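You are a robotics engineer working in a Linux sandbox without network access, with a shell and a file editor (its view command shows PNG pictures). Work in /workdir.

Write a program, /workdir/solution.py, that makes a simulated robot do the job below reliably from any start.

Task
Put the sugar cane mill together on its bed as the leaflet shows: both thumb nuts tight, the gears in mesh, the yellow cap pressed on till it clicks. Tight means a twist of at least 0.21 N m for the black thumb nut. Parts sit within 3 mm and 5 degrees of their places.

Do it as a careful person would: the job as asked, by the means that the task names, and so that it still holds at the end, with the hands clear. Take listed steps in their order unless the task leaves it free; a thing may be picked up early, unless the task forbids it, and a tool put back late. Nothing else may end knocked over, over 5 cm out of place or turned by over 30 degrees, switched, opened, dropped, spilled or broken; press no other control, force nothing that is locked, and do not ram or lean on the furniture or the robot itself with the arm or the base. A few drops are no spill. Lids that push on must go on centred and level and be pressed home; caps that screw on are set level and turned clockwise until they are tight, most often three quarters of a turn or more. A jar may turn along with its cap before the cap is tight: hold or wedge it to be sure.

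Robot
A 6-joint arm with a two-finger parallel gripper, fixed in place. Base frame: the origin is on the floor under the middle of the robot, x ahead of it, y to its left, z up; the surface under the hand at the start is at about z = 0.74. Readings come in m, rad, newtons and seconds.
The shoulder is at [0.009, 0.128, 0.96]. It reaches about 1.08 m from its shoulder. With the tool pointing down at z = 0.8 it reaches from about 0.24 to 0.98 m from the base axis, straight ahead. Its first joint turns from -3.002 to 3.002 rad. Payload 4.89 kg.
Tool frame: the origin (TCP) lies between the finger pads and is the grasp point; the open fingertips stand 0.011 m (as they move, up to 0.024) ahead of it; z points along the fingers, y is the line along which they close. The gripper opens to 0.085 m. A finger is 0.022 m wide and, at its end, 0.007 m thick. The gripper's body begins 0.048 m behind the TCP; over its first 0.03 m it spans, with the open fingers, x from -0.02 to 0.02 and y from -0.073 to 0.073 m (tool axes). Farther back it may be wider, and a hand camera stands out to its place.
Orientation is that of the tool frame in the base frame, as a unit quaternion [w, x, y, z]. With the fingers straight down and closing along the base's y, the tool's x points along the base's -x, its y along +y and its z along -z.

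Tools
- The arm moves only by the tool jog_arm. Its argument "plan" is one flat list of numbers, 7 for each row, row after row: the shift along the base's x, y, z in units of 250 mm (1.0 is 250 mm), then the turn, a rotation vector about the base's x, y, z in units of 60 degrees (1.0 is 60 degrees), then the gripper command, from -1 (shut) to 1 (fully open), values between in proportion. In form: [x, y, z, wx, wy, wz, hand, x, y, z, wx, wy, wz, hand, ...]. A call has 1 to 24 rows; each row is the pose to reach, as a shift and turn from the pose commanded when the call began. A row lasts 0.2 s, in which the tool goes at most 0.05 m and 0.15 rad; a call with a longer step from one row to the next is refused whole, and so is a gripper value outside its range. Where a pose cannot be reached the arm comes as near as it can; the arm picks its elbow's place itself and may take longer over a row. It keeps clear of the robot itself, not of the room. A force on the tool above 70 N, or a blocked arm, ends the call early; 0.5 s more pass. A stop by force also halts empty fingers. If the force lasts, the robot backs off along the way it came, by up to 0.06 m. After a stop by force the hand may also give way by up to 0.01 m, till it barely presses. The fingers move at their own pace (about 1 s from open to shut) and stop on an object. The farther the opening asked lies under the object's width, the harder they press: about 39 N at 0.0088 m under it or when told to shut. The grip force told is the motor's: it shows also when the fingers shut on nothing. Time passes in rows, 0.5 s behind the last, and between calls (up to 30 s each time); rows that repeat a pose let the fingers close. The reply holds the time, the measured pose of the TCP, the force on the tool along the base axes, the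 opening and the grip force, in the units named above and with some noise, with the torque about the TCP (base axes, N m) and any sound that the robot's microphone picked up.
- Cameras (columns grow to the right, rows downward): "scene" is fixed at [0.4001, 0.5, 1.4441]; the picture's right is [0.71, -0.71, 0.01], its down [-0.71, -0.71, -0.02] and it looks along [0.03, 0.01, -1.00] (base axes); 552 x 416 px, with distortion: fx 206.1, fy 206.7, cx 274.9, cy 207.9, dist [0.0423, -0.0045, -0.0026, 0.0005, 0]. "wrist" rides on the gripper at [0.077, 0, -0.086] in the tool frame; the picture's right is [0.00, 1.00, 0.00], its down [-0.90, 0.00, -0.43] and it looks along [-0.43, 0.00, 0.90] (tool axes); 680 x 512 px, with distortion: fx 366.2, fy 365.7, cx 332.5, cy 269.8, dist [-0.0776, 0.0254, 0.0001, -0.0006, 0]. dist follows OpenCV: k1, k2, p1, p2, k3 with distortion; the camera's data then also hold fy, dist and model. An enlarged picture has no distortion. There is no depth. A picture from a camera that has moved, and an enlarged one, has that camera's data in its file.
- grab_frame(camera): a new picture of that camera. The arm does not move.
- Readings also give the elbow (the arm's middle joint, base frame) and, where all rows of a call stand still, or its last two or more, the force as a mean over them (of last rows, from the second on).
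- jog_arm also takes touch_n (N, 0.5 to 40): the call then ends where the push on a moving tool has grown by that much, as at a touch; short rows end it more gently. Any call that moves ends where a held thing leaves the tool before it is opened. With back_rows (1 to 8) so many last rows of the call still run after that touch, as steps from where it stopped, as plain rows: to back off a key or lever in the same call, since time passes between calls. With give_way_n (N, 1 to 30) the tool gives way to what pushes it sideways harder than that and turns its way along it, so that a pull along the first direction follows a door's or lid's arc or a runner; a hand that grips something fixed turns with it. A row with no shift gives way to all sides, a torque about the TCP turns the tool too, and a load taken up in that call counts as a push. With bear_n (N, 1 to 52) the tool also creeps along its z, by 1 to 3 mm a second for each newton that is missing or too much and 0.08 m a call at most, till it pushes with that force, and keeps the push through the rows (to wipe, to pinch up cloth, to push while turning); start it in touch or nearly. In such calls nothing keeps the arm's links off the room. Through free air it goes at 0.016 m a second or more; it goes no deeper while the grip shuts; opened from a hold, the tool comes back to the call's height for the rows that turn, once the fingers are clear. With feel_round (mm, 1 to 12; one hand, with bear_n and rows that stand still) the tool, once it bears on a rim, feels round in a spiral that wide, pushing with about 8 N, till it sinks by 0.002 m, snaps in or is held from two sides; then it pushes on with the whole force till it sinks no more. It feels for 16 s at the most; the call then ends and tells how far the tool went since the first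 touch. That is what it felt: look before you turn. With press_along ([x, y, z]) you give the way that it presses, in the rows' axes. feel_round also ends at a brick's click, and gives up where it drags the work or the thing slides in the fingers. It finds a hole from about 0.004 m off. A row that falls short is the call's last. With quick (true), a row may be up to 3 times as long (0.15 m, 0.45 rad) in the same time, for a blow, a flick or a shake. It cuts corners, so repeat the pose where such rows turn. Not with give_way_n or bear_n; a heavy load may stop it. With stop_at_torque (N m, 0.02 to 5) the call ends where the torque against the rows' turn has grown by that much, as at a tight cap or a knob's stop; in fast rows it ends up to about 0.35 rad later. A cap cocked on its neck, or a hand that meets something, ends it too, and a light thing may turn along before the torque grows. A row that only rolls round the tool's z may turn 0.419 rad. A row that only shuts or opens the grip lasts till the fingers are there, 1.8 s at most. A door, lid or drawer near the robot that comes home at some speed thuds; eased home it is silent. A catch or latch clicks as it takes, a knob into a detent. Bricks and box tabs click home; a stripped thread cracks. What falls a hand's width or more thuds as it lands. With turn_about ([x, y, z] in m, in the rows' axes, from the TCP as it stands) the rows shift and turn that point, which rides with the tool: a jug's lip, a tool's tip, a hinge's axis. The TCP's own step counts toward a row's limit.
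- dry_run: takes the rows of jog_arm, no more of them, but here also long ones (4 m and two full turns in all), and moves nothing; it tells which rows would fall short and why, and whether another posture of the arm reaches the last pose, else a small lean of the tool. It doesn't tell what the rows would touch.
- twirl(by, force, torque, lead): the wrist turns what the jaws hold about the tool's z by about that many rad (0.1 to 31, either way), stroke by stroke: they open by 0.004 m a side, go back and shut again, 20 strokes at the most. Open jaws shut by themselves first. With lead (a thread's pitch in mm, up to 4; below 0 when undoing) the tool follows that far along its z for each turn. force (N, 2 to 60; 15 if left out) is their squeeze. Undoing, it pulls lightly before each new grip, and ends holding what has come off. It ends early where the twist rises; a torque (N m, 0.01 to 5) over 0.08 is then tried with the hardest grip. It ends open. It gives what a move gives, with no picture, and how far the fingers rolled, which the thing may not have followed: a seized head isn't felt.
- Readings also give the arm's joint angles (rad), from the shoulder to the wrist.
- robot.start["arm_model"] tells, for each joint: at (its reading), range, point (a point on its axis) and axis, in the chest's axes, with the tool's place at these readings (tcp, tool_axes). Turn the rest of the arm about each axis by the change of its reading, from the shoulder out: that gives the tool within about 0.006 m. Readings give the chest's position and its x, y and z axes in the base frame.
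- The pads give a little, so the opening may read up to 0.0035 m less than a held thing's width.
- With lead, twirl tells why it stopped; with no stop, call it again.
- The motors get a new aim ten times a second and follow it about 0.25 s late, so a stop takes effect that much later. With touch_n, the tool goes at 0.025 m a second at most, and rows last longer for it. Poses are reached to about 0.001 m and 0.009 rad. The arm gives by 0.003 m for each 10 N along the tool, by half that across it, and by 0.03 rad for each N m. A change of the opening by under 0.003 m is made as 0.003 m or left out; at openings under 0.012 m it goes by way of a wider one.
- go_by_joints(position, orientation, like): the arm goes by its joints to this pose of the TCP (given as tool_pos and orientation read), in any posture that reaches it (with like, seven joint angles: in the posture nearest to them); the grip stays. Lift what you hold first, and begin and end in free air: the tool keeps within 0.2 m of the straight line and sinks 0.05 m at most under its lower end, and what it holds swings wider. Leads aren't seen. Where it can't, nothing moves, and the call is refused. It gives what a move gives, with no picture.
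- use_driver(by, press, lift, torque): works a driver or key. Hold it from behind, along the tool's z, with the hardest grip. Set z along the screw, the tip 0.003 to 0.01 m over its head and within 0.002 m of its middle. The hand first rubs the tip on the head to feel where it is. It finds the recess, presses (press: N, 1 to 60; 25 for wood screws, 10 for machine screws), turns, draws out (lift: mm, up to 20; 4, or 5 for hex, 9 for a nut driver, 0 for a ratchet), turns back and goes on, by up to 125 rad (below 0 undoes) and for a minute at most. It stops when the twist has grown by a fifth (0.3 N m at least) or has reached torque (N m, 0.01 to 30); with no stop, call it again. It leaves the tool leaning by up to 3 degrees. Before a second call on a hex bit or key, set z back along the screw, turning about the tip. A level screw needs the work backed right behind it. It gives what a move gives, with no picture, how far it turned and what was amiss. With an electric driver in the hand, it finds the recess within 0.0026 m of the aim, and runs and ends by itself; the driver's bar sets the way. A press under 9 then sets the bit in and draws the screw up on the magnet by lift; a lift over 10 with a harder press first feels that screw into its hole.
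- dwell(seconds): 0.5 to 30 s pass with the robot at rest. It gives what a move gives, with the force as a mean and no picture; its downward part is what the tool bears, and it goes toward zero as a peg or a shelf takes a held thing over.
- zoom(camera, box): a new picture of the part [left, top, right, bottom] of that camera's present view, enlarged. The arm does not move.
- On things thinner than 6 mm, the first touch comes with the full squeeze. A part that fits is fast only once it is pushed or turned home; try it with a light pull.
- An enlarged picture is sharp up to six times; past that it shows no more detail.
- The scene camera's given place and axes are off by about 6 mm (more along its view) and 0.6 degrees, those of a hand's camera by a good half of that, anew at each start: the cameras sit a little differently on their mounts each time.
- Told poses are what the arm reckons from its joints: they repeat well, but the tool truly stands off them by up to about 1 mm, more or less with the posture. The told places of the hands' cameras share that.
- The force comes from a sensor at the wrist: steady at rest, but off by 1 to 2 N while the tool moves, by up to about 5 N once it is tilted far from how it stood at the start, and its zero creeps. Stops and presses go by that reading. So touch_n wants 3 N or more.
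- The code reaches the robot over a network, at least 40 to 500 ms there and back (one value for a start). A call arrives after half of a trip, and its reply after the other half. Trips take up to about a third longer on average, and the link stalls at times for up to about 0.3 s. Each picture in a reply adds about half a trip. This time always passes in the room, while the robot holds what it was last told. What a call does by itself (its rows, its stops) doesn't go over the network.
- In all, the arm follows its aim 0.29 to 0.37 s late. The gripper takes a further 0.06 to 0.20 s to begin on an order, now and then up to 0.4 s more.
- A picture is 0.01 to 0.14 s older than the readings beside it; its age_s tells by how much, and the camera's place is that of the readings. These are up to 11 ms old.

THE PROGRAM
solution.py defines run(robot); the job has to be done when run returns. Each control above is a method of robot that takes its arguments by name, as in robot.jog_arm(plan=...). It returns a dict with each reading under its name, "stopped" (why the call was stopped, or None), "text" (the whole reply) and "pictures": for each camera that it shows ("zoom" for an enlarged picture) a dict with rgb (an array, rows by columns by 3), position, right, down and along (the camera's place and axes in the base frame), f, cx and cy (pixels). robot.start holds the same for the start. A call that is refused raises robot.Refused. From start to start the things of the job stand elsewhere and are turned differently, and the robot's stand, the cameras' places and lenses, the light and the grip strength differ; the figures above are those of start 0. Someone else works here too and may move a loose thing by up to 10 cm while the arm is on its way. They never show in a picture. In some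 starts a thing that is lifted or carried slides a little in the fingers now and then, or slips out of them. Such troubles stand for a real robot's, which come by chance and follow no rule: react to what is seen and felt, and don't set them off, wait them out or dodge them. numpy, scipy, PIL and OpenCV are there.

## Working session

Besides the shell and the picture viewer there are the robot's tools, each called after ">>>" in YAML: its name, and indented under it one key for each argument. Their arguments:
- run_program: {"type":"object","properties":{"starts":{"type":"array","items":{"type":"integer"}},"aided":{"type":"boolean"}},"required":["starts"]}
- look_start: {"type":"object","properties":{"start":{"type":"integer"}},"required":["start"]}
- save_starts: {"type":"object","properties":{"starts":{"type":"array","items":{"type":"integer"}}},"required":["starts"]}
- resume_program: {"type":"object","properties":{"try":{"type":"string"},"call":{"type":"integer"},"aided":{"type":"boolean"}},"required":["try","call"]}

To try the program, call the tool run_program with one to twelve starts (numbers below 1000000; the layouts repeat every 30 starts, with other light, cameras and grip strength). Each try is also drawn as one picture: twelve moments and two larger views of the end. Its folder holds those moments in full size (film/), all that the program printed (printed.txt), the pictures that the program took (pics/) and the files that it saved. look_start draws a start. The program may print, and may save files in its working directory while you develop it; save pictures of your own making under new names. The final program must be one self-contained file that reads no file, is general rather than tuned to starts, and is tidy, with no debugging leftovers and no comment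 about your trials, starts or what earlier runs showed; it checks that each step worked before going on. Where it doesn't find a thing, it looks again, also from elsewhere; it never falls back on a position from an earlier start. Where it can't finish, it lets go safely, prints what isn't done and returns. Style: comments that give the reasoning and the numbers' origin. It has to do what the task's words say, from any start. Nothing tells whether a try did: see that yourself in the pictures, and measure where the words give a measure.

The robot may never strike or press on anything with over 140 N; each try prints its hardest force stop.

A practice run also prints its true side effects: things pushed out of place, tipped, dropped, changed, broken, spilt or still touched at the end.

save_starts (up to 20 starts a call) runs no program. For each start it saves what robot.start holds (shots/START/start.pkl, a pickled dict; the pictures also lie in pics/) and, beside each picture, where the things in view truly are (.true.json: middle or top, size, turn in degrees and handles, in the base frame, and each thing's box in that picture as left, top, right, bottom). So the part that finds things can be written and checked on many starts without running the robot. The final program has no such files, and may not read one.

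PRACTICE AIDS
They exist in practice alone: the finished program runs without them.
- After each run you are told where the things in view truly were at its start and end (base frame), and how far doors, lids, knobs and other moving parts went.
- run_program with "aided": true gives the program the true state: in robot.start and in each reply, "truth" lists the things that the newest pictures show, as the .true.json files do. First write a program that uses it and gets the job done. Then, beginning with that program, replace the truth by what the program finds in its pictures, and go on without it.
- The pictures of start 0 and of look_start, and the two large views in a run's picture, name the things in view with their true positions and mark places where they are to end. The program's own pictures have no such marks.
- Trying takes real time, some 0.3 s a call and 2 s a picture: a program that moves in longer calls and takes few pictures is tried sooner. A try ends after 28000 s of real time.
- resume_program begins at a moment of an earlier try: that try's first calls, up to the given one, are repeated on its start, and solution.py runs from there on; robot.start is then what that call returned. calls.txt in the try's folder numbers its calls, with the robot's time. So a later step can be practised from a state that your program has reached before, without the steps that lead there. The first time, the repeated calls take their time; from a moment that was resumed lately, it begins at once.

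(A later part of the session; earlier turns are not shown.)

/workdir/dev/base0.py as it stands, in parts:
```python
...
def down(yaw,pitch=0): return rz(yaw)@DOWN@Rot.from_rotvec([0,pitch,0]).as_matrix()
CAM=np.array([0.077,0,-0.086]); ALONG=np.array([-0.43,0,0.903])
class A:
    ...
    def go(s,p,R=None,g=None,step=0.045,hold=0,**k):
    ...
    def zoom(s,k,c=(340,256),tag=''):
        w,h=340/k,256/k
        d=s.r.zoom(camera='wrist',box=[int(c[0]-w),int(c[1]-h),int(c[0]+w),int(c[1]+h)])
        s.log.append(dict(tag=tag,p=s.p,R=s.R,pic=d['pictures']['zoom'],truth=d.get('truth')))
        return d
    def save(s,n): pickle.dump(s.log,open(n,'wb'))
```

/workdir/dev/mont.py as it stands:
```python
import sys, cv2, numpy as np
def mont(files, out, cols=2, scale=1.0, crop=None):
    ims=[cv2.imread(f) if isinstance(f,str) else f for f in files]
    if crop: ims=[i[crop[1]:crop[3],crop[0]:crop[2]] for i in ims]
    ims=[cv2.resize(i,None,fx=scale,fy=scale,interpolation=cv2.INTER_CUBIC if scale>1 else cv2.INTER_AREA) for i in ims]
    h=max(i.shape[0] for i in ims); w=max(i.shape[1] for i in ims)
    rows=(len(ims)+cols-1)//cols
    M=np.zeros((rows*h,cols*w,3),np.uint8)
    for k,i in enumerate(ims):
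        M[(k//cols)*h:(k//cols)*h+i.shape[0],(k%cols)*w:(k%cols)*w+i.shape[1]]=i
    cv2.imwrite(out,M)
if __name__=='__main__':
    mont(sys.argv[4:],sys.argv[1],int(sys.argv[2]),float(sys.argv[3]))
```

View /tmp/a.png

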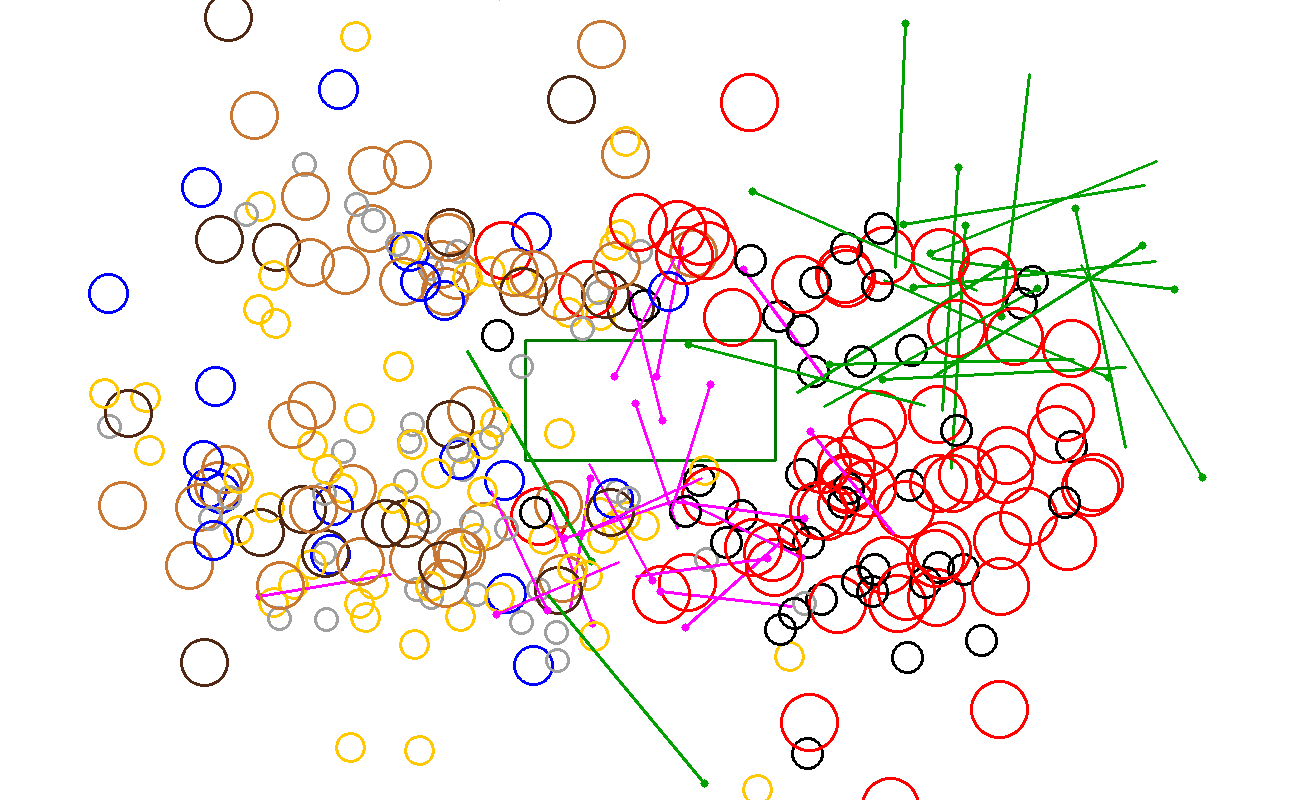

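View /tmp/m.png

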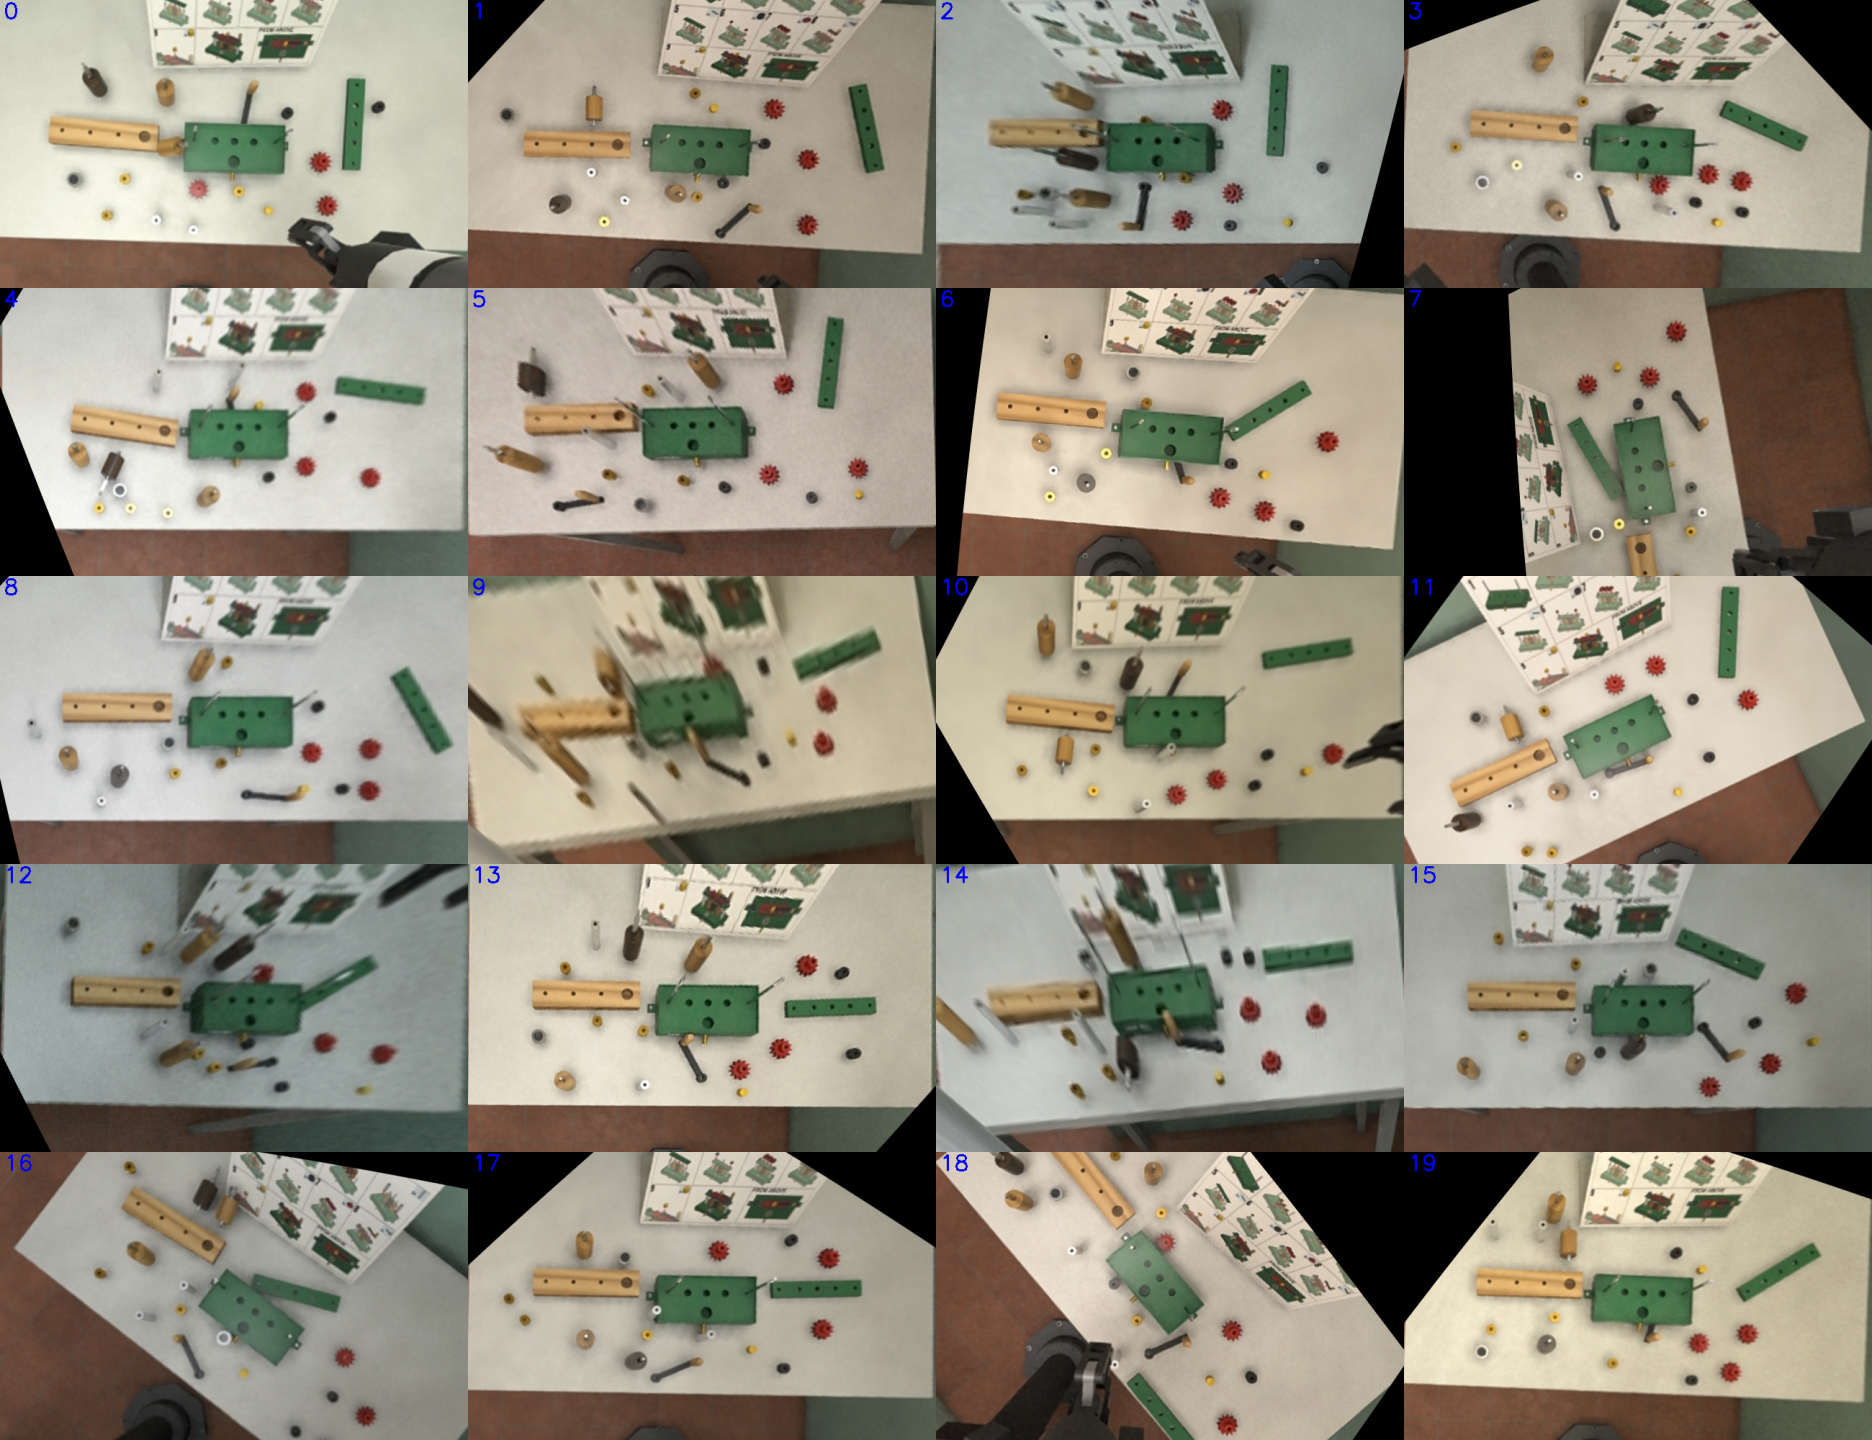

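```bash
cd /workdir; cat dev/base0.py > solution.py; cat >> solution.py <<'E'
def run(robot):
    a=A(robot)
    T=robot.start['truth']
    bed=np.array([0.424,0.628,0.775])
    def lk(t,yaw,dist,pitch,k,tag):
        R=down(yaw,pitch); p=np.array(t)-R@(CAM+ALONG*dist)
        a.go(p,R,hold=2); a.zoom(k,tag=tag)
        print(tag,a.p,a.d['joint angles'])
    for yaw,pitch,dist in ((0.8,0.44,0.33),(0.8,0,0.36),(0.8+1.57,0,0.36),(0.8+2.6,0.2,0.36),(0.8+1.57,0.44,0.33),(0.8,-0.45,0.4),(0.8-1.57,-0.3,0.40),(0.8-1.57,0.1,0.35),(0.8-0.8,0.1,0.35)):
        lk(bed,yaw,dist,pitch,1.6,'bed')
    lk(bed+[0,0,0.02],0.8,0.5,-0.7,2,'bedside')
    seen=set()
    for t in sorted(T,key=lambda t:np.hypot(*t['centre'][:2])):
        if t['name'] in seen: continue
        seen.add(t['name'])
        c=np.array(t['centre']); yaw=np.arctan2(c[1],c[0])
        k=min(6,0.30/max(t['size'])*0.9)
        lk(c,yaw,0.31,0.44 if np.hypot(*c[:2])<0.8 else 0.1,k,t['name'])
        lk(c,yaw,0.43,-0.65,min(6,k*1.3),t['name'])
    c=[0.373,0.455,0.748]
    a.go([0.4,0.4,1.05],down(0.8),hold=2)
    a.zoom(1,tag='fing')
    for g in (0.3,-0.3,-1):
        a.go(a.p,a.R,g=g,hold=5); print(a.d['gripper_width']); a.zoom(2,c=(340,380),tag='fing')
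    a.save('log.pkl')
E
```

```text
(no output)
```

>>> run_program:
  starts: [13]
  aided: true

```text
start 13: the program ran to its end; ended at 103 s after 64 calls; force stops 0; side effects: none; picture: runs/005_start13/film.png
truly, at the start (base frame, m): brass bush middle [0.203, 0.826, 0.75], turned -90.0 degrees; pale side roller middle [0.029, 0.763, 0.794], turned 21.0 degrees; red gear middle [0.392, 0.457, 0.751], turned 50.0 degrees; brass bush middle [0.273, 0.72, 0.75], turned -34.0 degrees; dark king roller middle [0.398, 0.894, 0.806], turned 90.0 degrees; red gear middle [0.728, 0.531, 0.751], turned 13.0 degrees; brass bush middle [0.243, 0.988, 0.75], turned -125.0 degrees; pale side roller middle [0.493, 0.754, 0.794], turned -39.0 degrees; red gear middle [0.514, 0.419, 0.751], turned -24.0 degrees; juice strainer middle [0.062, 0.906, 0.75], turned -6.0 degrees; spacer pillar middle [0.162, 0.618, 0.775], turned -18.0 degrees; spacer pillar middle [0.351, 0.98, 0.775], turned -1.0 degrees; green top plate middle [0.692, 0.404, 0.745], turned -42.0 degrees; mill crank middle [0.315, 0.568, 0.769], turned 74.0 degrees; black thumb nut middle [0.777, 0.449, 0.747], turned -58.0 degrees; black thumb nut middle [0.644, 0.27, 0.747], turned -180.0 degrees
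truly, at the end (base frame, m): brass bush middle [0.203, 0.826, 0.75], turned -90.0 degrees; pale side roller middle [0.029, 0.763, 0.794], turned 21.0 degrees; red gear middle [0.392, 0.457, 0.751], turned 50.0 degrees; brass bush middle [0.273, 0.72, 0.75], turned -34.0 degrees; dark king roller middle [0.398, 0.894, 0.806], turned 90.0 degrees; red gear middle [0.728, 0.531, 0.751], turned 13.0 degrees; brass bush middle [0.243, 0.988, 0.75], turned -125.0 degrees; pale side roller middle [0.493, 0.754, 0.794], turned -39.0 degrees; red gear middle [0.514, 0.419, 0.751], turned -24.0 degrees; juice strainer middle [0.062, 0.906, 0.75], turned -6.0 degrees; spacer pillar middle [0.162, 0.618, 0.775], turned -18.0 degrees; spacer pillar middle [0.351, 0.98, 0.775], turned -1.0 degrees; green top plate middle [0.692, 0.404, 0.745], turned -42.0 degrees; mill crank middle [0.315, 0.568, 0.769], turned 74.0 degrees; black thumb nut middle [0.777, 0.449, 0.747], turned -58.0 degrees; black thumb nut middle [0.644, 0.27, 0.747], turned -180.0 degrees
bed [0.4457 0.6505 0.9947] [0.85, 1.084, 0.0, 0.236, 0.881, 1.55, 0.049]
bed [0.3701 0.5719 1.0138] [0.867, 0.379, 0.0, 1.447, 1.826, 1.573, 0.061]
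bed [0.4801 0.574  1.0141] [0.75, 0.525, 0.0, 1.229, 1.754, 1.573, -1.616]
bed [0.4516 0.6359 1.0247] [0.876, 0.539, 0.0, 1.234, 1.934, 1.688, -2.534]
bed [0.4006 0.6496 0.9944] [1.042, 0.693, 0.0, 1.038, 1.618, 2.0, -1.306]
bed [0.282  0.4802 0.9817] [0.902, 0.002, 0.0, 2.194, 2.648, 1.614, 0.094]
bed [0.3004 0.7486 1.0098] [1.175, 0.845, 0.0, 0.7, 1.433, 1.85, 1.962]
bed [0.3876 0.6626 1.0115] [0.895, 0.581, 0.0, 1.154, 1.744, 1.468, 1.665]
bed [0.3741 0.6279 1.0109] [0.887, 0.527, 0.0, 1.22, 1.686, 1.492, 0.881]
bedside [0.1966 0.3962 0.987 ] [0.99, -0.288, 0.0, 2.553, 2.922, 1.698, 0.194]
red gear [0.4123 0.4812 0.9497] [0.735, 0.545, 0.0, 1.316, 1.424, 1.627, -0.11]
red gear [0.2402 0.2801 0.9292] [0.405, -0.641, 0.0, 2.77, 2.609, 1.353, -0.405]
spacer pillar [0.2371 0.2986 0.9318] [0.522, -0.527, 0.0, 2.705, 2.628, 1.419, -0.328]
spacer pillar [0.237  0.2985 0.9318] [0.52, -0.529, 0.0, 2.707, 2.63, 1.417, -0.33]
mill crank [0.237  0.2985 0.9318] [0.52, -0.529, 0.0, 2.707, 2.63, 1.417, -0.33]
mill crank [0.237  0.2985 0.9318] [0.52, -0.529, 0.0, 2.707, 2.63, 1.417, -0.33]
black thumb nut [0.6729 0.2816 0.9462] [0.253, 0.747, 0.0, 0.988, 1.299, 1.634, -0.134]
black thumb nut [0.4002 0.1681 0.923 ] [-0.101, -0.354, 0.0, 2.773, 2.99, 1.288, -0.412]
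pale side roller [0.0435 0.7711 0.9902] [1.431, 1.161, 0.0, 0.094, 0.859, 1.611, -0.052]
pale side roller [0.0194 0.4939 0.9695] [1.314, -0.068, 0.0, 2.438, 3.005, 1.442, -0.171]
brass bush [0.2819 0.7472 0.9486] [1.121, 1.243, 0.0, 0.035, 0.853, 1.604, -0.082]
brass bush [0.1775 0.4683 0.926 ] [0.969, 0.024, 0.0, 2.524, 3.182, 1.426, -0.197]
green top plate [0.6594 0.385  0.9435] [0.386, 0.623, 0.0, 1.236, 1.763, 1.583, -0.138]
green top plate [0.4596 0.2692 0.9209] [0.209, 0.033, 0.0, 2.532, 3.187, 1.379, -0.262]
juice strainer [0.0602 0.8674 0.9471] [1.419, 1.253, 0.0, 0.047, 1.203, 1.583, -0.082]
juice strainer [0.0433 0.639  0.9265] [1.351, 0.344, 0.0, 2.1, 3.087, 1.48, -0.12]
dark king roller [0.3408 0.8328 0.994 ] [1.087, 1.21, 0.0, 0.035, 1.241, 1.555, -0.11]
dark king roller [0.288  0.6473 0.9816] [1.004, 0.333, 0.0, 1.916, 2.892, 1.48, -0.12]
0.0551
0.0303
0.0
```

```bash
cd /workdir; cat > dev/showlog.py <<'E'
import sys,pickle; sys.path.insert(0,'/workdir/dev')
from mont import mont; import cv2
L=pickle.load(open(sys.argv[1],'rb')); idx=eval(sys.argv[4])
ims=[]
for i in idx:
    im=L[i]['pic']['rgb'][...,::-1].copy(); cv2.putText(im,f"{i} {L[i]['tag']}",(5,25),0,0.8,(255,0,0),2); ims.append(im)
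mont(ims,'/tmp/m.png',int(sys.argv[2]),float(sys.argv[3]))
E
python3 dev/showlog.py runs/005_start13/log.pkl 3 0.95 "[9,10,11,16,17,18,19,20,21]"
```

```text
(no output)
```

View /tmp/m.png

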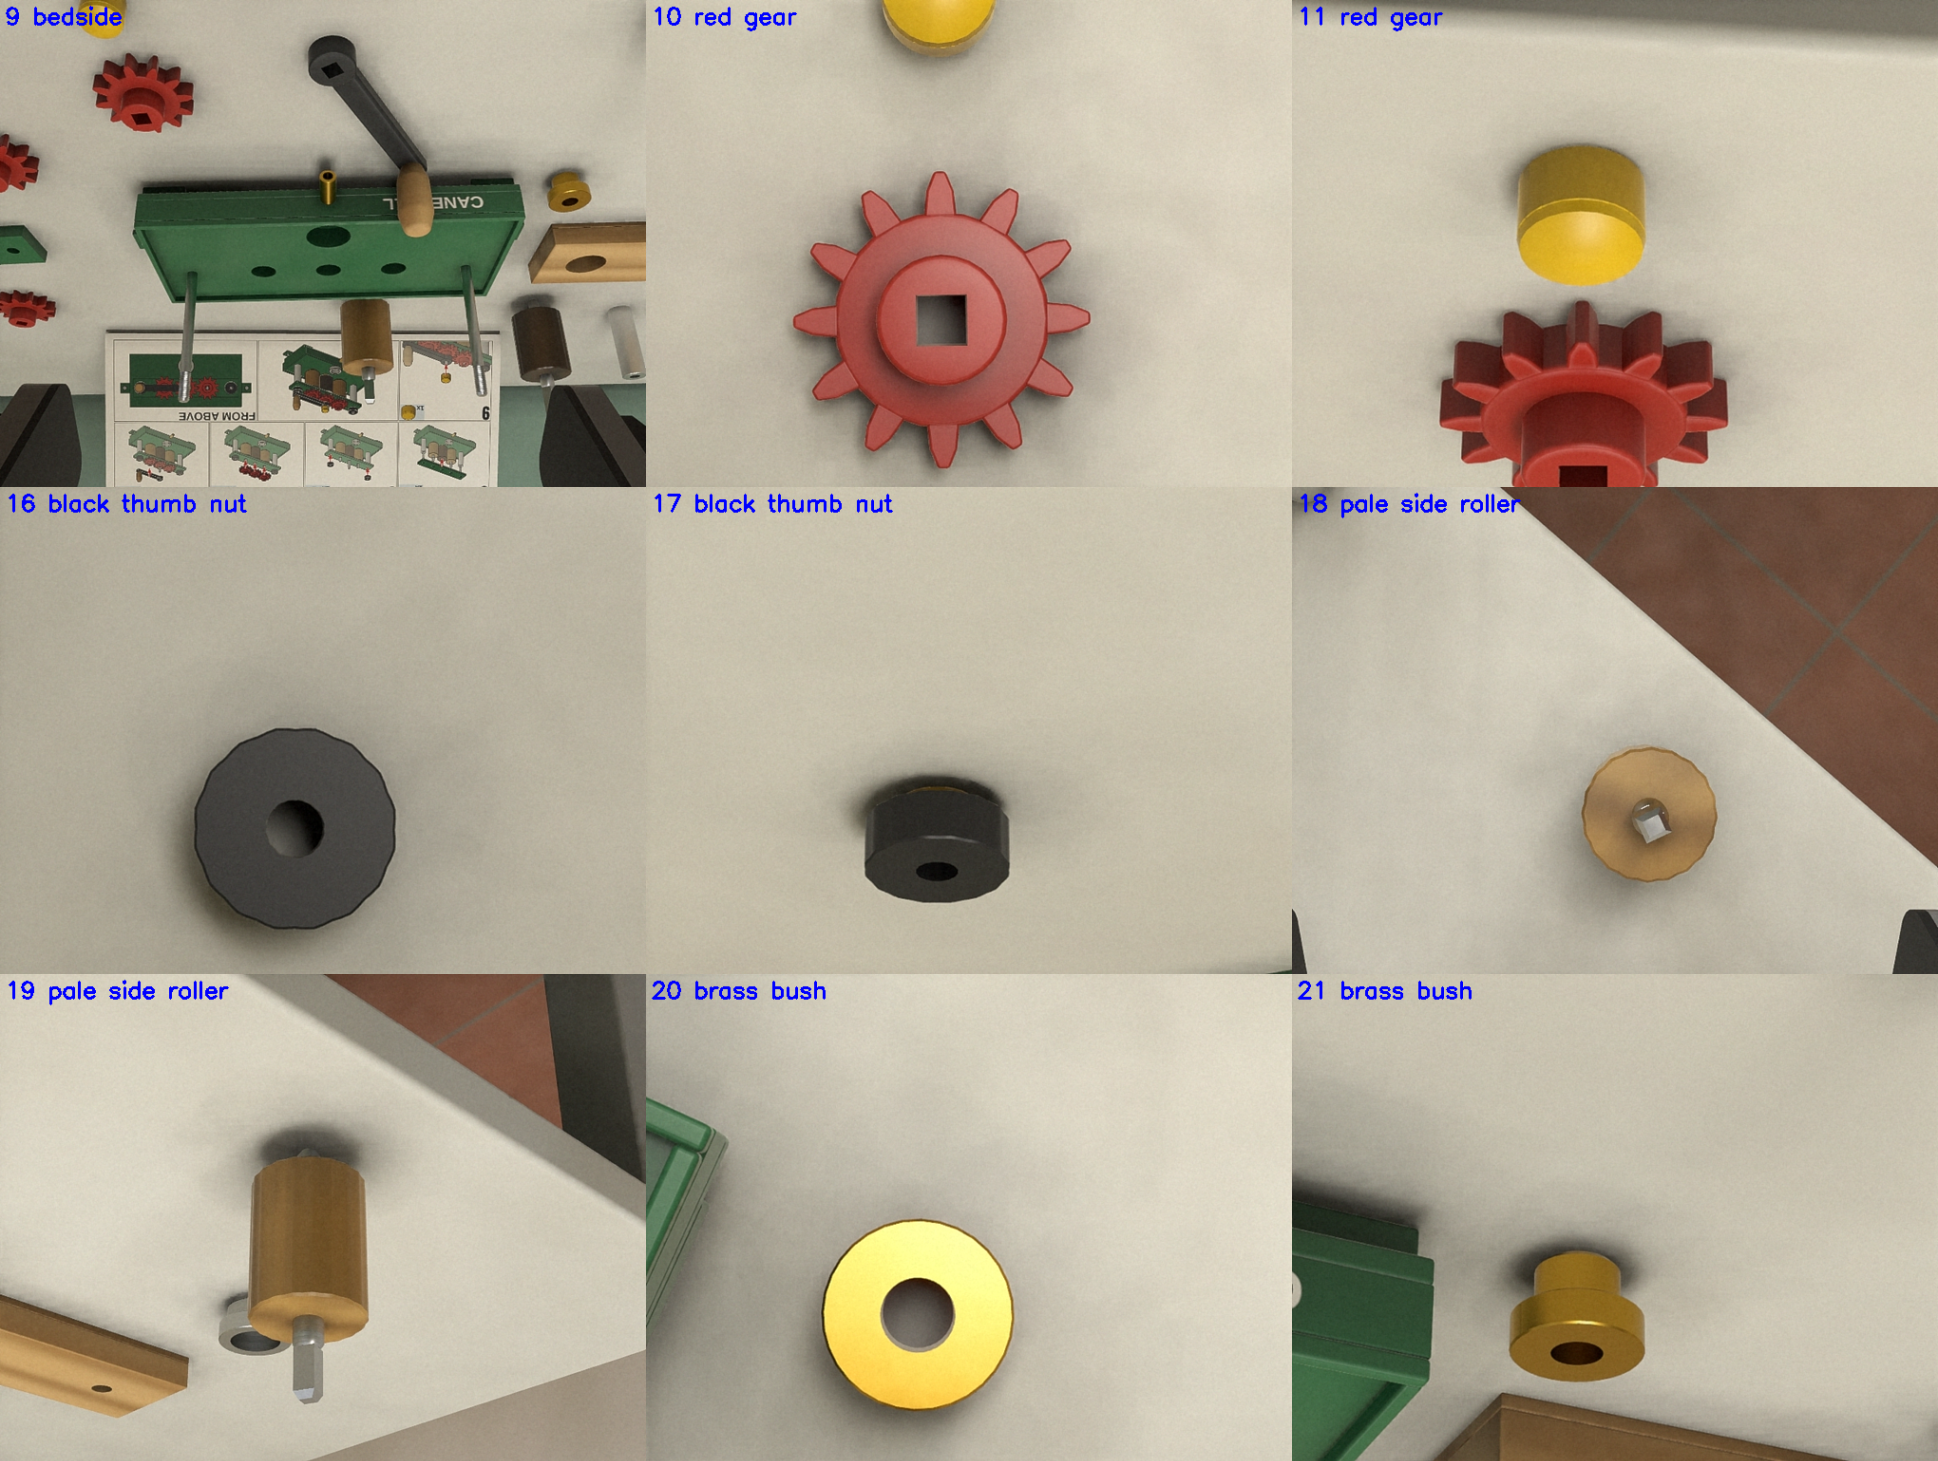

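```bash
cd /workdir; python3 dev/showlog.py runs/005_start13/log.pkl 3 0.95 "[22,23,24,25,26,27,28,30,31]"
```

```text
(no output)
```

View /tmp/m.png

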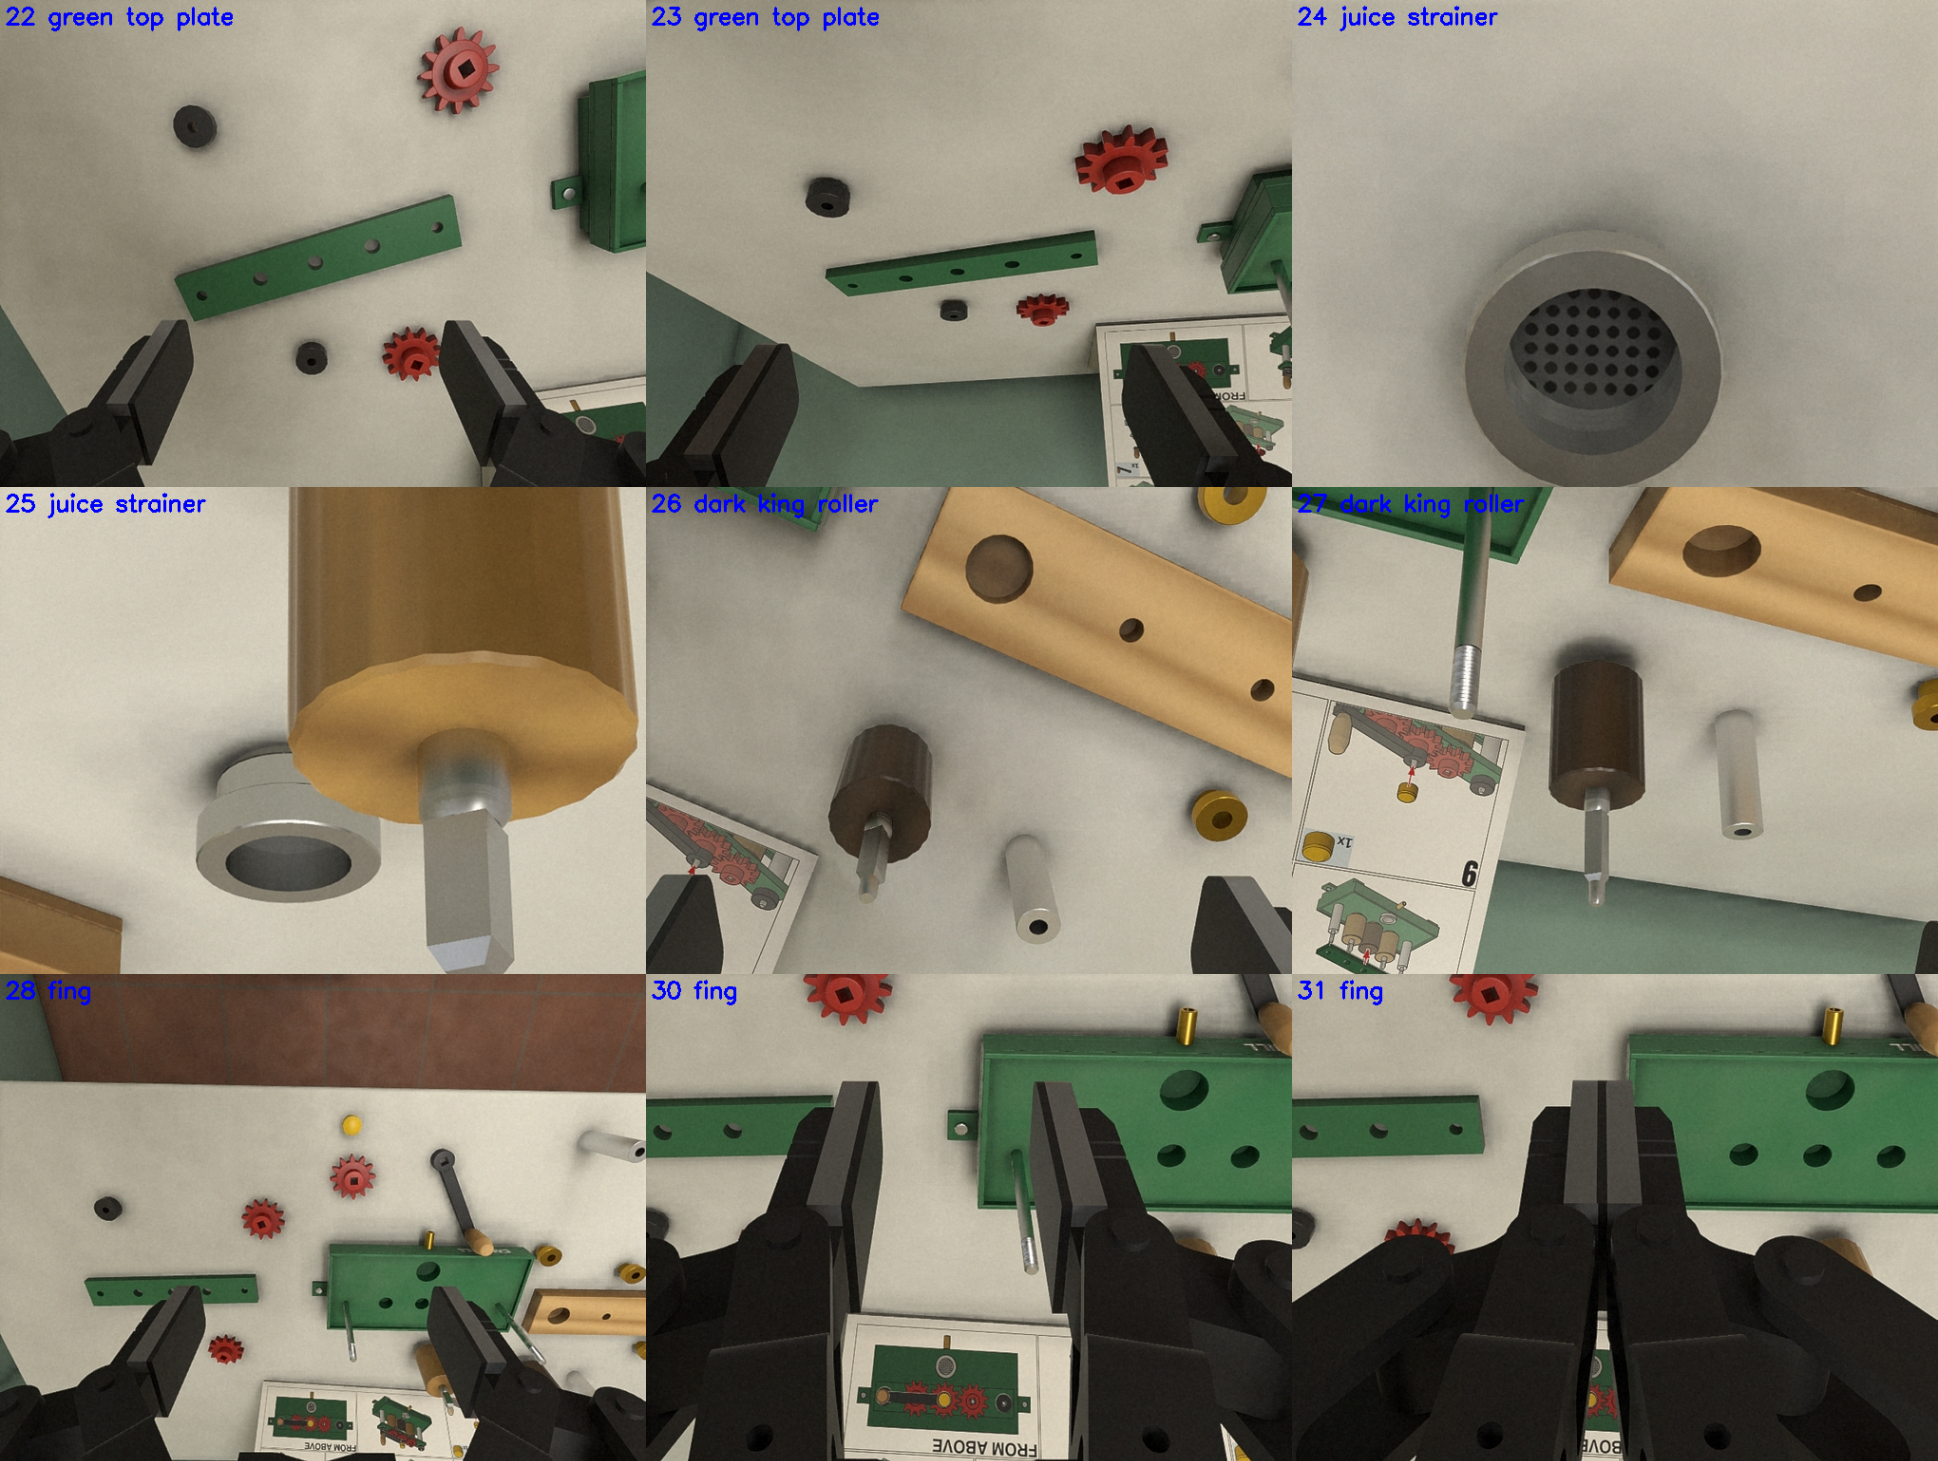

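```bash
cd /workdir; mkdir -p src; cat > dev/vis0.py <<'E'
import numpy as np, cv2
from scipy.spatial.transform import Rotation
MM=1e-3
def turn(w): return cv2.Rodrigues(np.array(w,float))[0]
def frame(R=np.eye(3),p=(0,0,0)):
    T=np.eye(4); T[:3,:3]=R; T[:3,3]=p; return T
def twist(v): return frame(turn(v[3:6]),v[:3])
def inv(T): return frame(T[:3,:3].T,-T[:3,:3].T@T[:3,3])
def at(T,P): return np.asarray(P,float)@T[:3,:3].T+T[:3,3]
def told(pic):
    U,_,V=np.linalg.svd(np.array([pic['right'],pic['down'],pic['along']]).T)
    return frame(U@V,pic['position'])
def project(pic,Q): return Q[...,:2]/Q[...,2:]*pic['f']+[pic['cx'],pic['cy']]
def ring(x,y,z,r,n=48,a0=0,a1=360):
    a=np.radians(a0+(a1-a0)*(np.arange(n)+.5)/n)
    return np.c_[x+r*np.cos(a),y+r*np.sin(a),z+0*a,-np.sin(a),np.cos(a),0*a]
def line(a,b,n=20):
    a=np.array(a,float);b=np.array(b,float);t=(np.arange(n)[:,None]+.5)/n
    return np.c_[a+(b-a)*t,np.tile((b-a)/np.linalg.norm(b-a),(n,1))]
def wall(x,y,r,z0,z1,eye,n=12):
    d=eye[:2]-[x,y]; a=np.arctan2(d[1],d[0]); h=np.arccos(min(1,r/np.linalg.norm(d)))
    return np.vstack([line([x+r*np.cos(b),y+r*np.sin(b),z0],[x+r*np.cos(b),y+r*np.sin(b),z1],n) for b in (a-h,a+h)])
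def prep(pic):
    if 'im' not in pic: pic['im']=cv2.GaussianBlur(np.log(pic['rgb'].astype(np.float32)+25),(0,0),0.8)
    return pic['im']
def peaks(pic,uv,n,reach):
    s=np.arange(-reach-1,reach+1.01,0.5)
    xy=(uv[:,None]+s[None,:,None]*n[:,None]).astype(np.float32)
    t=np.c_[-n[:,1],n[:,0]][:,None].astype(np.float32)
    pr=sum(cv2.remap(prep(pic),xy+k*t,None,cv2.INTER_LINEAR,borderMode=cv2.BORDER_REPLICATE) for k in (-1.5,0,1.5))/3
    e=np.linalg.norm(pr[:,2:]-pr[:,:-2],axis=2); s=s[2:-2]
    a,b,c=e[:,:-2],e[:,1:-1],e[:,2:]
    ok=(b>a)&(b>=c)
    return s+0.25*(a-c)/np.where(ok,a-2*b+c,-1)*ok, b*ok
def fit(obs,x,prior,sigmas,floor=0.03):
    """obs(x)-> list of (pic, Nx6 camera frame edges); x in units where 1e-5 step ok"""
    x=np.array(x,float); x0=x.copy()
    for sg in sigmas:
        O=obs(x); D=[obs(x+1e-5*e) for e in np.eye(len(x))]
        Js=[];S=[];E=[]
        for k,(pic,Q) in enumerate(O):
            uv=project(pic,Q[:,:3]); t=project(pic,Q[:,:3]+1e-5*Q[:,3:])-uv; t/=np.linalg.norm(t,axis=1)[:,None]+1e-12
            n=np.c_[t[:,1],-t[:,0]]
            Js.append(np.stack([((project(pic,d[k][1][:,:3])-uv)*n).sum(1)/1e-5 for d in D],1))
            s,e=peaks(pic,uv,n,int(2.5*sg)+2); h,w=pic['rgb'].shape[:2]
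            e*=((uv>3)&(uv<[w-4,h-4])).all(1)[:,None]
            S.append(s);E.append(e)
        J=np.vstack(Js);S=np.vstack(S);E=np.vstack(E); d=np.zeros(len(x))
        for _ in range(8):
            W=np.minimum(E,0.3)**2*np.exp(-0.5*((S-(J@d)[:,None])/sg)**2)
            W/=W.sum(1,keepdims=True)+floor**2
            w=W.sum(1); P=np.diag(1/np.array(prior)**2)
            H=(J.T*w)@J/sg**2+P
            d=np.linalg.solve(H,J.T@(W*S).sum(1)/sg**2-P@(x-x0))
        x+=d
    r=(W*(S-(J@d)[:,None])**2).sum()/W.sum()
    return x,dict(rms=r**.5,found=w.mean(),sd=np.sqrt(np.diag(np.linalg.inv(H))))
def e_at(T,E): return np.c_[at(T,E[:,:3]),E[:,3:]@T[:3,:3].T]
def draw(pic,Q,k=2,col=(255,0,255)):
    im=cv2.resize(pic['rgb'][...,::-1],None,fx=k,fy=k,interpolation=cv2.INTER_CUBIC)
    for u in project(pic,Q[:,:3]): cv2.circle(im,tuple(np.round(((u+.5)*k-.5)*16).astype(int).tolist()),14,col,-1,cv2.LINE_AA,4)
    return im
E
cat > dev/bed0.py <<'E'
import sys,pickle; sys.path.insert(0,'/workdir/dev')
from vis0 import *; from mont import mont
np.set_printoptions(precision=3,suppress=True,linewidth=200)
L=pickle.load(open('/workdir/runs/005_start13/log.pkl','rb'))[:10]
for l in L:
    T=inv(frame(l['R'],l['p']))@told(l['pic']); print(T[:3,3]*1e3,T[:3,2]*1e3,T[:3,0]*1e3)
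# rough: rectify each view
ims=[]
for l in L[:8]:
    pic=l['pic']; U,V=np.meshgrid(np.arange(-0.15,0.15,0.0007),np.arange(0.1,-0.1,-0.0007))
    B=frame(turn([0,0,-np.pi/4]),[0.424,0.63,0.772])
    uv=project(pic,at(inv(told(pic))@B,np.stack([U,V,U*0],-1))).astype(np.float32)
    ims.append(cv2.remap(pic['rgb'],uv,None,1)[...,::-1])
mont(ims,'/tmp/m.png',4,1)
E
python3 dev/bed0.py
```

```text
[ 76.857   0.714 -85.681] [-430.774   -1.258  902.459] [  1.486 999.997   2.104]
[ 77.071   0.618 -85.941] [-430.633    0.81   902.527] [  2.625 999.996   0.355]
[ 76.104   0.009 -85.959] [-430.448    1.121  902.615] [  2.487 999.997  -0.055]
[ 76.268  -0.698 -85.983] [-429.777    1.365  902.934] [  0.482 999.999  -1.283]
[ 76.243  -0.05  -85.98 ] [-431.185   -0.37   902.263] [  2.329 999.996   1.523]
[ 77.07    0.817 -85.961] [-430.044    0.634  902.808] [  2.824 999.996   0.643]
[ 77.366  -0.494 -85.978] [-431.14     3.593  902.278] [  3.54  999.991  -2.291]
[ 77.716  -0.356 -85.798] [-430.886    2.726  902.402] [  2.283 999.996  -1.93 ]
[ 77.563   0.272 -85.884] [-431.355    0.612  902.182] [   0.441 1000.      -0.467]
[ 76.679   1.039 -85.649] [-429.592    0.209  903.023] [   0.331 1000.      -0.074]
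```

View /tmp/m.png

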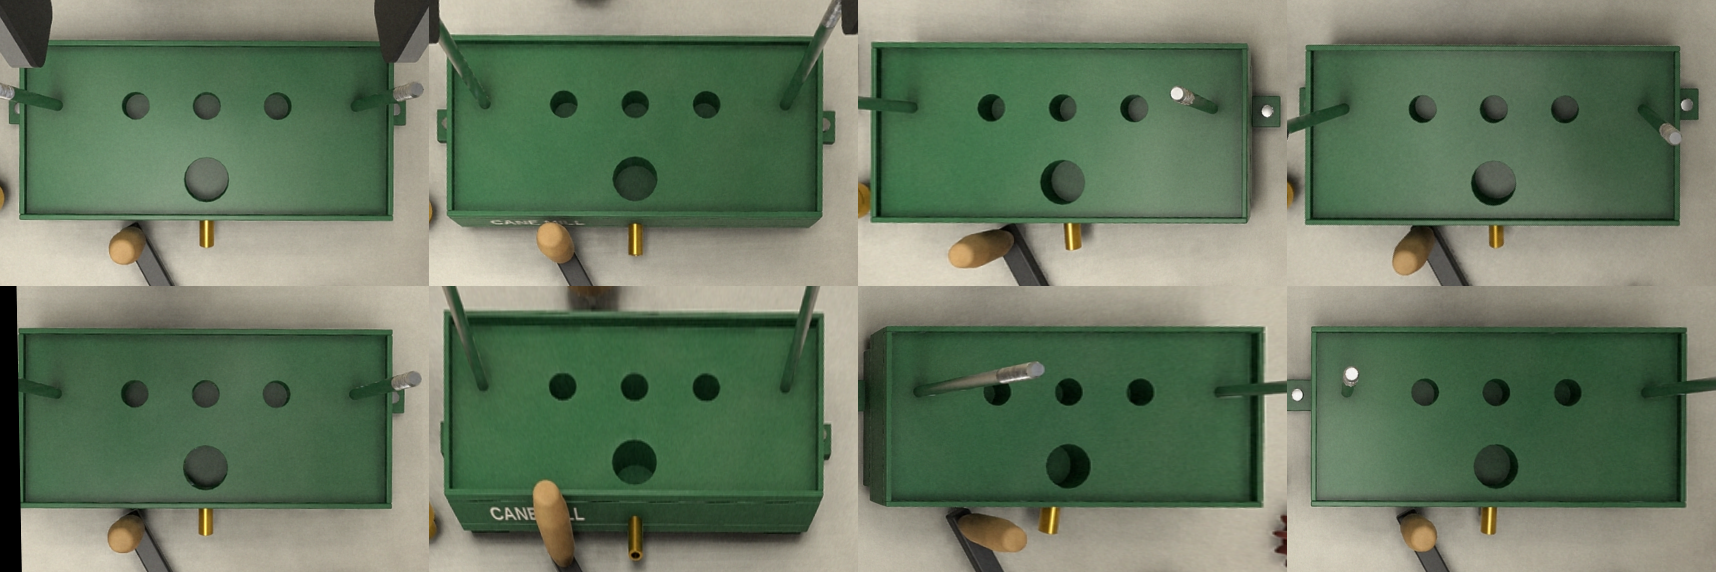

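```bash
cd /workdir; cat > dev/bed0.py <<'E'
import sys,pickle; sys.path.insert(0,'/workdir/dev')
from vis0 import *; from mont import mont
np.set_printoptions(precision=2,suppress=True,linewidth=200)
L=pickle.load(open('/workdir/runs/005_start13/log.pkl','rb'))
for l in L[:32:1]:
    C=told(l['pic']); d=C[:3,3]-l['p']-l['R']@[0.077,0,-0.086]
    print(l['p'],d*1e3,end=' | ')
print()
L=L[:10]
B0=frame(turn([0,0,-np.pi/4]),[0.424,0.63,0.772])@frame(p=[-0.0055,0.026,0])
def bed(g,eye):
    E=[ring(x*g[0],0,0,g[1],32) for x in (-1,0,1)]+[ring(0,g[2],0,g[3],48)]
    return np.vstack(E)
g0=np.array([50,9.5,-52,15.5])*MM
def obs(x):
    return [(l['pic'],e_at(inv(told(l['pic'])@twist(x[:6]))@B0@twist(x[6:12]),bed(x[12:16],None))) for l in L]
x,info=fit(obs,np.r_[np.zeros(12),g0],[.004]*3+[.006]*3+[.01]*3+[1e-6,1e-6,.05]+[.002]*4,[6,5,4,3,2,1.5,1,.7])
print(x*1e3,info['rms'],info['found'],info['sd']*1e3); B=B0@twist(x[6:12]); print(B[:3,3]*1e3)
for l in L:
    y,i=fit(lambda y:[(l['pic'],e_at(inv(told(l['pic'])@twist(x[:6]))@B@twist(np.r_[y[:3],0,0,y[3]]),bed(x[12:16],None)))],np.zeros(4),[.003,.003,1e-6,.02],[2,1,.7])
    z,j=fit(lambda y:[(l['pic'],e_at(inv(told(l['pic'])@twist(x[:6]))@B@twist(np.r_[y[:3],0,0,y[3]]),bed(x[12:16],None)))],np.zeros(4),[.003,.003,.003,.02],[2,1,.7])
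    print(y*1e3,round(i['rms'],2),round(i['found'],2),z*1e3,round(j['rms'],2))
pickle.dump((x,B),open('/workdir/dev/cal13.pkl','wb'))
E
python3 dev/bed0.py
```

```text
[0.45 0.65 0.99] [-0.52  0.49 -0.35] | [0.37 0.57 1.01] [-0.5   0.38 -0.06] | [0.48 0.57 1.01] [-0.64  0.62 -0.04] | [0.45 0.64 1.02] [-0.87  0.49 -0.16] | [0.4  0.65 0.99] [-0.45  0.51 -0.34] | [0.28 0.48 0.98] [-0.62  0.54 -0.06] | [0.3  0.75 1.01] [-0.59 -0.11 -0.13] | [0.39 0.66 1.01] [-0.77  0.25 -0.13] | [0.37 0.63 1.01] [-0.57  0.27 -0.06] | [0.2  0.4  0.99] [-0.38  1.08 -0.06] | [0.41 0.48 0.95] [-0.94  0.82 -0.28] | [0.24 0.28 0.93] [-0.38  0.66  0.32] | [0.24 0.3  0.93] [-0.67  0.6  -0.02] | [0.24 0.3  0.93] [-0.67  0.6  -0.02] | [0.24 0.3  0.93] [-0.67  0.6  -0.02] | [0.24 0.3  0.93] [-0.67  0.6  -0.02] | [0.67 0.28 0.95] [-0.84  0.55 -0.02] | [0.4  0.17 0.92] [-0.06  0.97 -0.14] | [0.04 0.77 0.99] [-0.18  0.46 -0.31] | [0.02 0.49 0.97] [-0.58  0.58  0.06] | [0.28 0.75 0.95] [-1.03  0.6   0.19] | [0.18 0.47 0.93] [-0.61  0.33  0.01] | [0.66 0.39 0.94] [-0.3   0.27  0.04] | [0.46 0.27 0.92] [-0.46  0.52 -0.21] | [0.06 0.87 0.95] [-0.76  0.9  -0.09] | [0.04 0.64 0.93] [-0.87  0.41 -0.15] | [0.34 0.83 0.99] [-0.76  0.48 -0.2 ] | [0.29 0.65 0.98] [-0.57  0.52  0.06] | [0.4  0.4  1.05] [-0.59  0.81 -0.3 ] | [0.4  0.4  1.05] [-0.52  0.65 -0.16] | [0.4  0.4  1.05] [-0.52  0.65 -0.16] | [0.4  0.4  1.05] [-0.52  0.65 -0.16] | 
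[  1.89   1.7   -2.29   7.74  -6.78  -2.53   0.14  -0.59   0.94  -0.     0.    -2.1   49.92   9.54 -51.87  15.57] 0.35322440659044807 0.9828260931928887 [0.19 0.25 1.69 0.79 0.51 1.78 0.06 0.13 0.12 0.   0.   1.89 0.23 0.05 0.25 0.08]
[438.18 651.76 772.94]
[ 0.13  0.01 -0.    1.9 ] 0.39 0.98 [ 0.13  0.02 -0.2   1.82] 0.39
[ 0.01 -0.    0.    0.45] 0.18 0.99 [ 0.02 -0.15  0.3   0.47] 0.17
[ 0.2  -0.11  0.   -0.08] 0.21 0.99 [ 0.46 -0.12  0.54 -0.01] 0.19
[0.02 0.18 0.   0.92] 0.36 0.98 [0.08 0.25 0.43 0.98] 0.35
[-0.16 -0.13 -0.    1.57] 0.29 0.99 [-0.16 -0.13 -0.07  1.59] 0.29
[-0.08  0.28 -0.   -1.68] 0.28 0.99 [-0.08  0.29 -0.01 -1.65] 0.28
[-0.25 -0.23 -0.   -3.41] 0.37 0.96 [ 1.03 -0.21 -1.48 -2.86] 0.33
[ 0.01 -0.02  0.   -0.55] 0.17 0.99 [ 0.01 -0.03  0.   -0.54] 0.17
[ 0.07  0.12  0.   -0.45] 0.14 0.99 [ 0.04  0.09  0.13 -0.48] 0.14
[-0.08  0.21 -0.   -2.13] 0.35 0.99 [-0.09  1.16 -0.51 -2.17] 0.33
```

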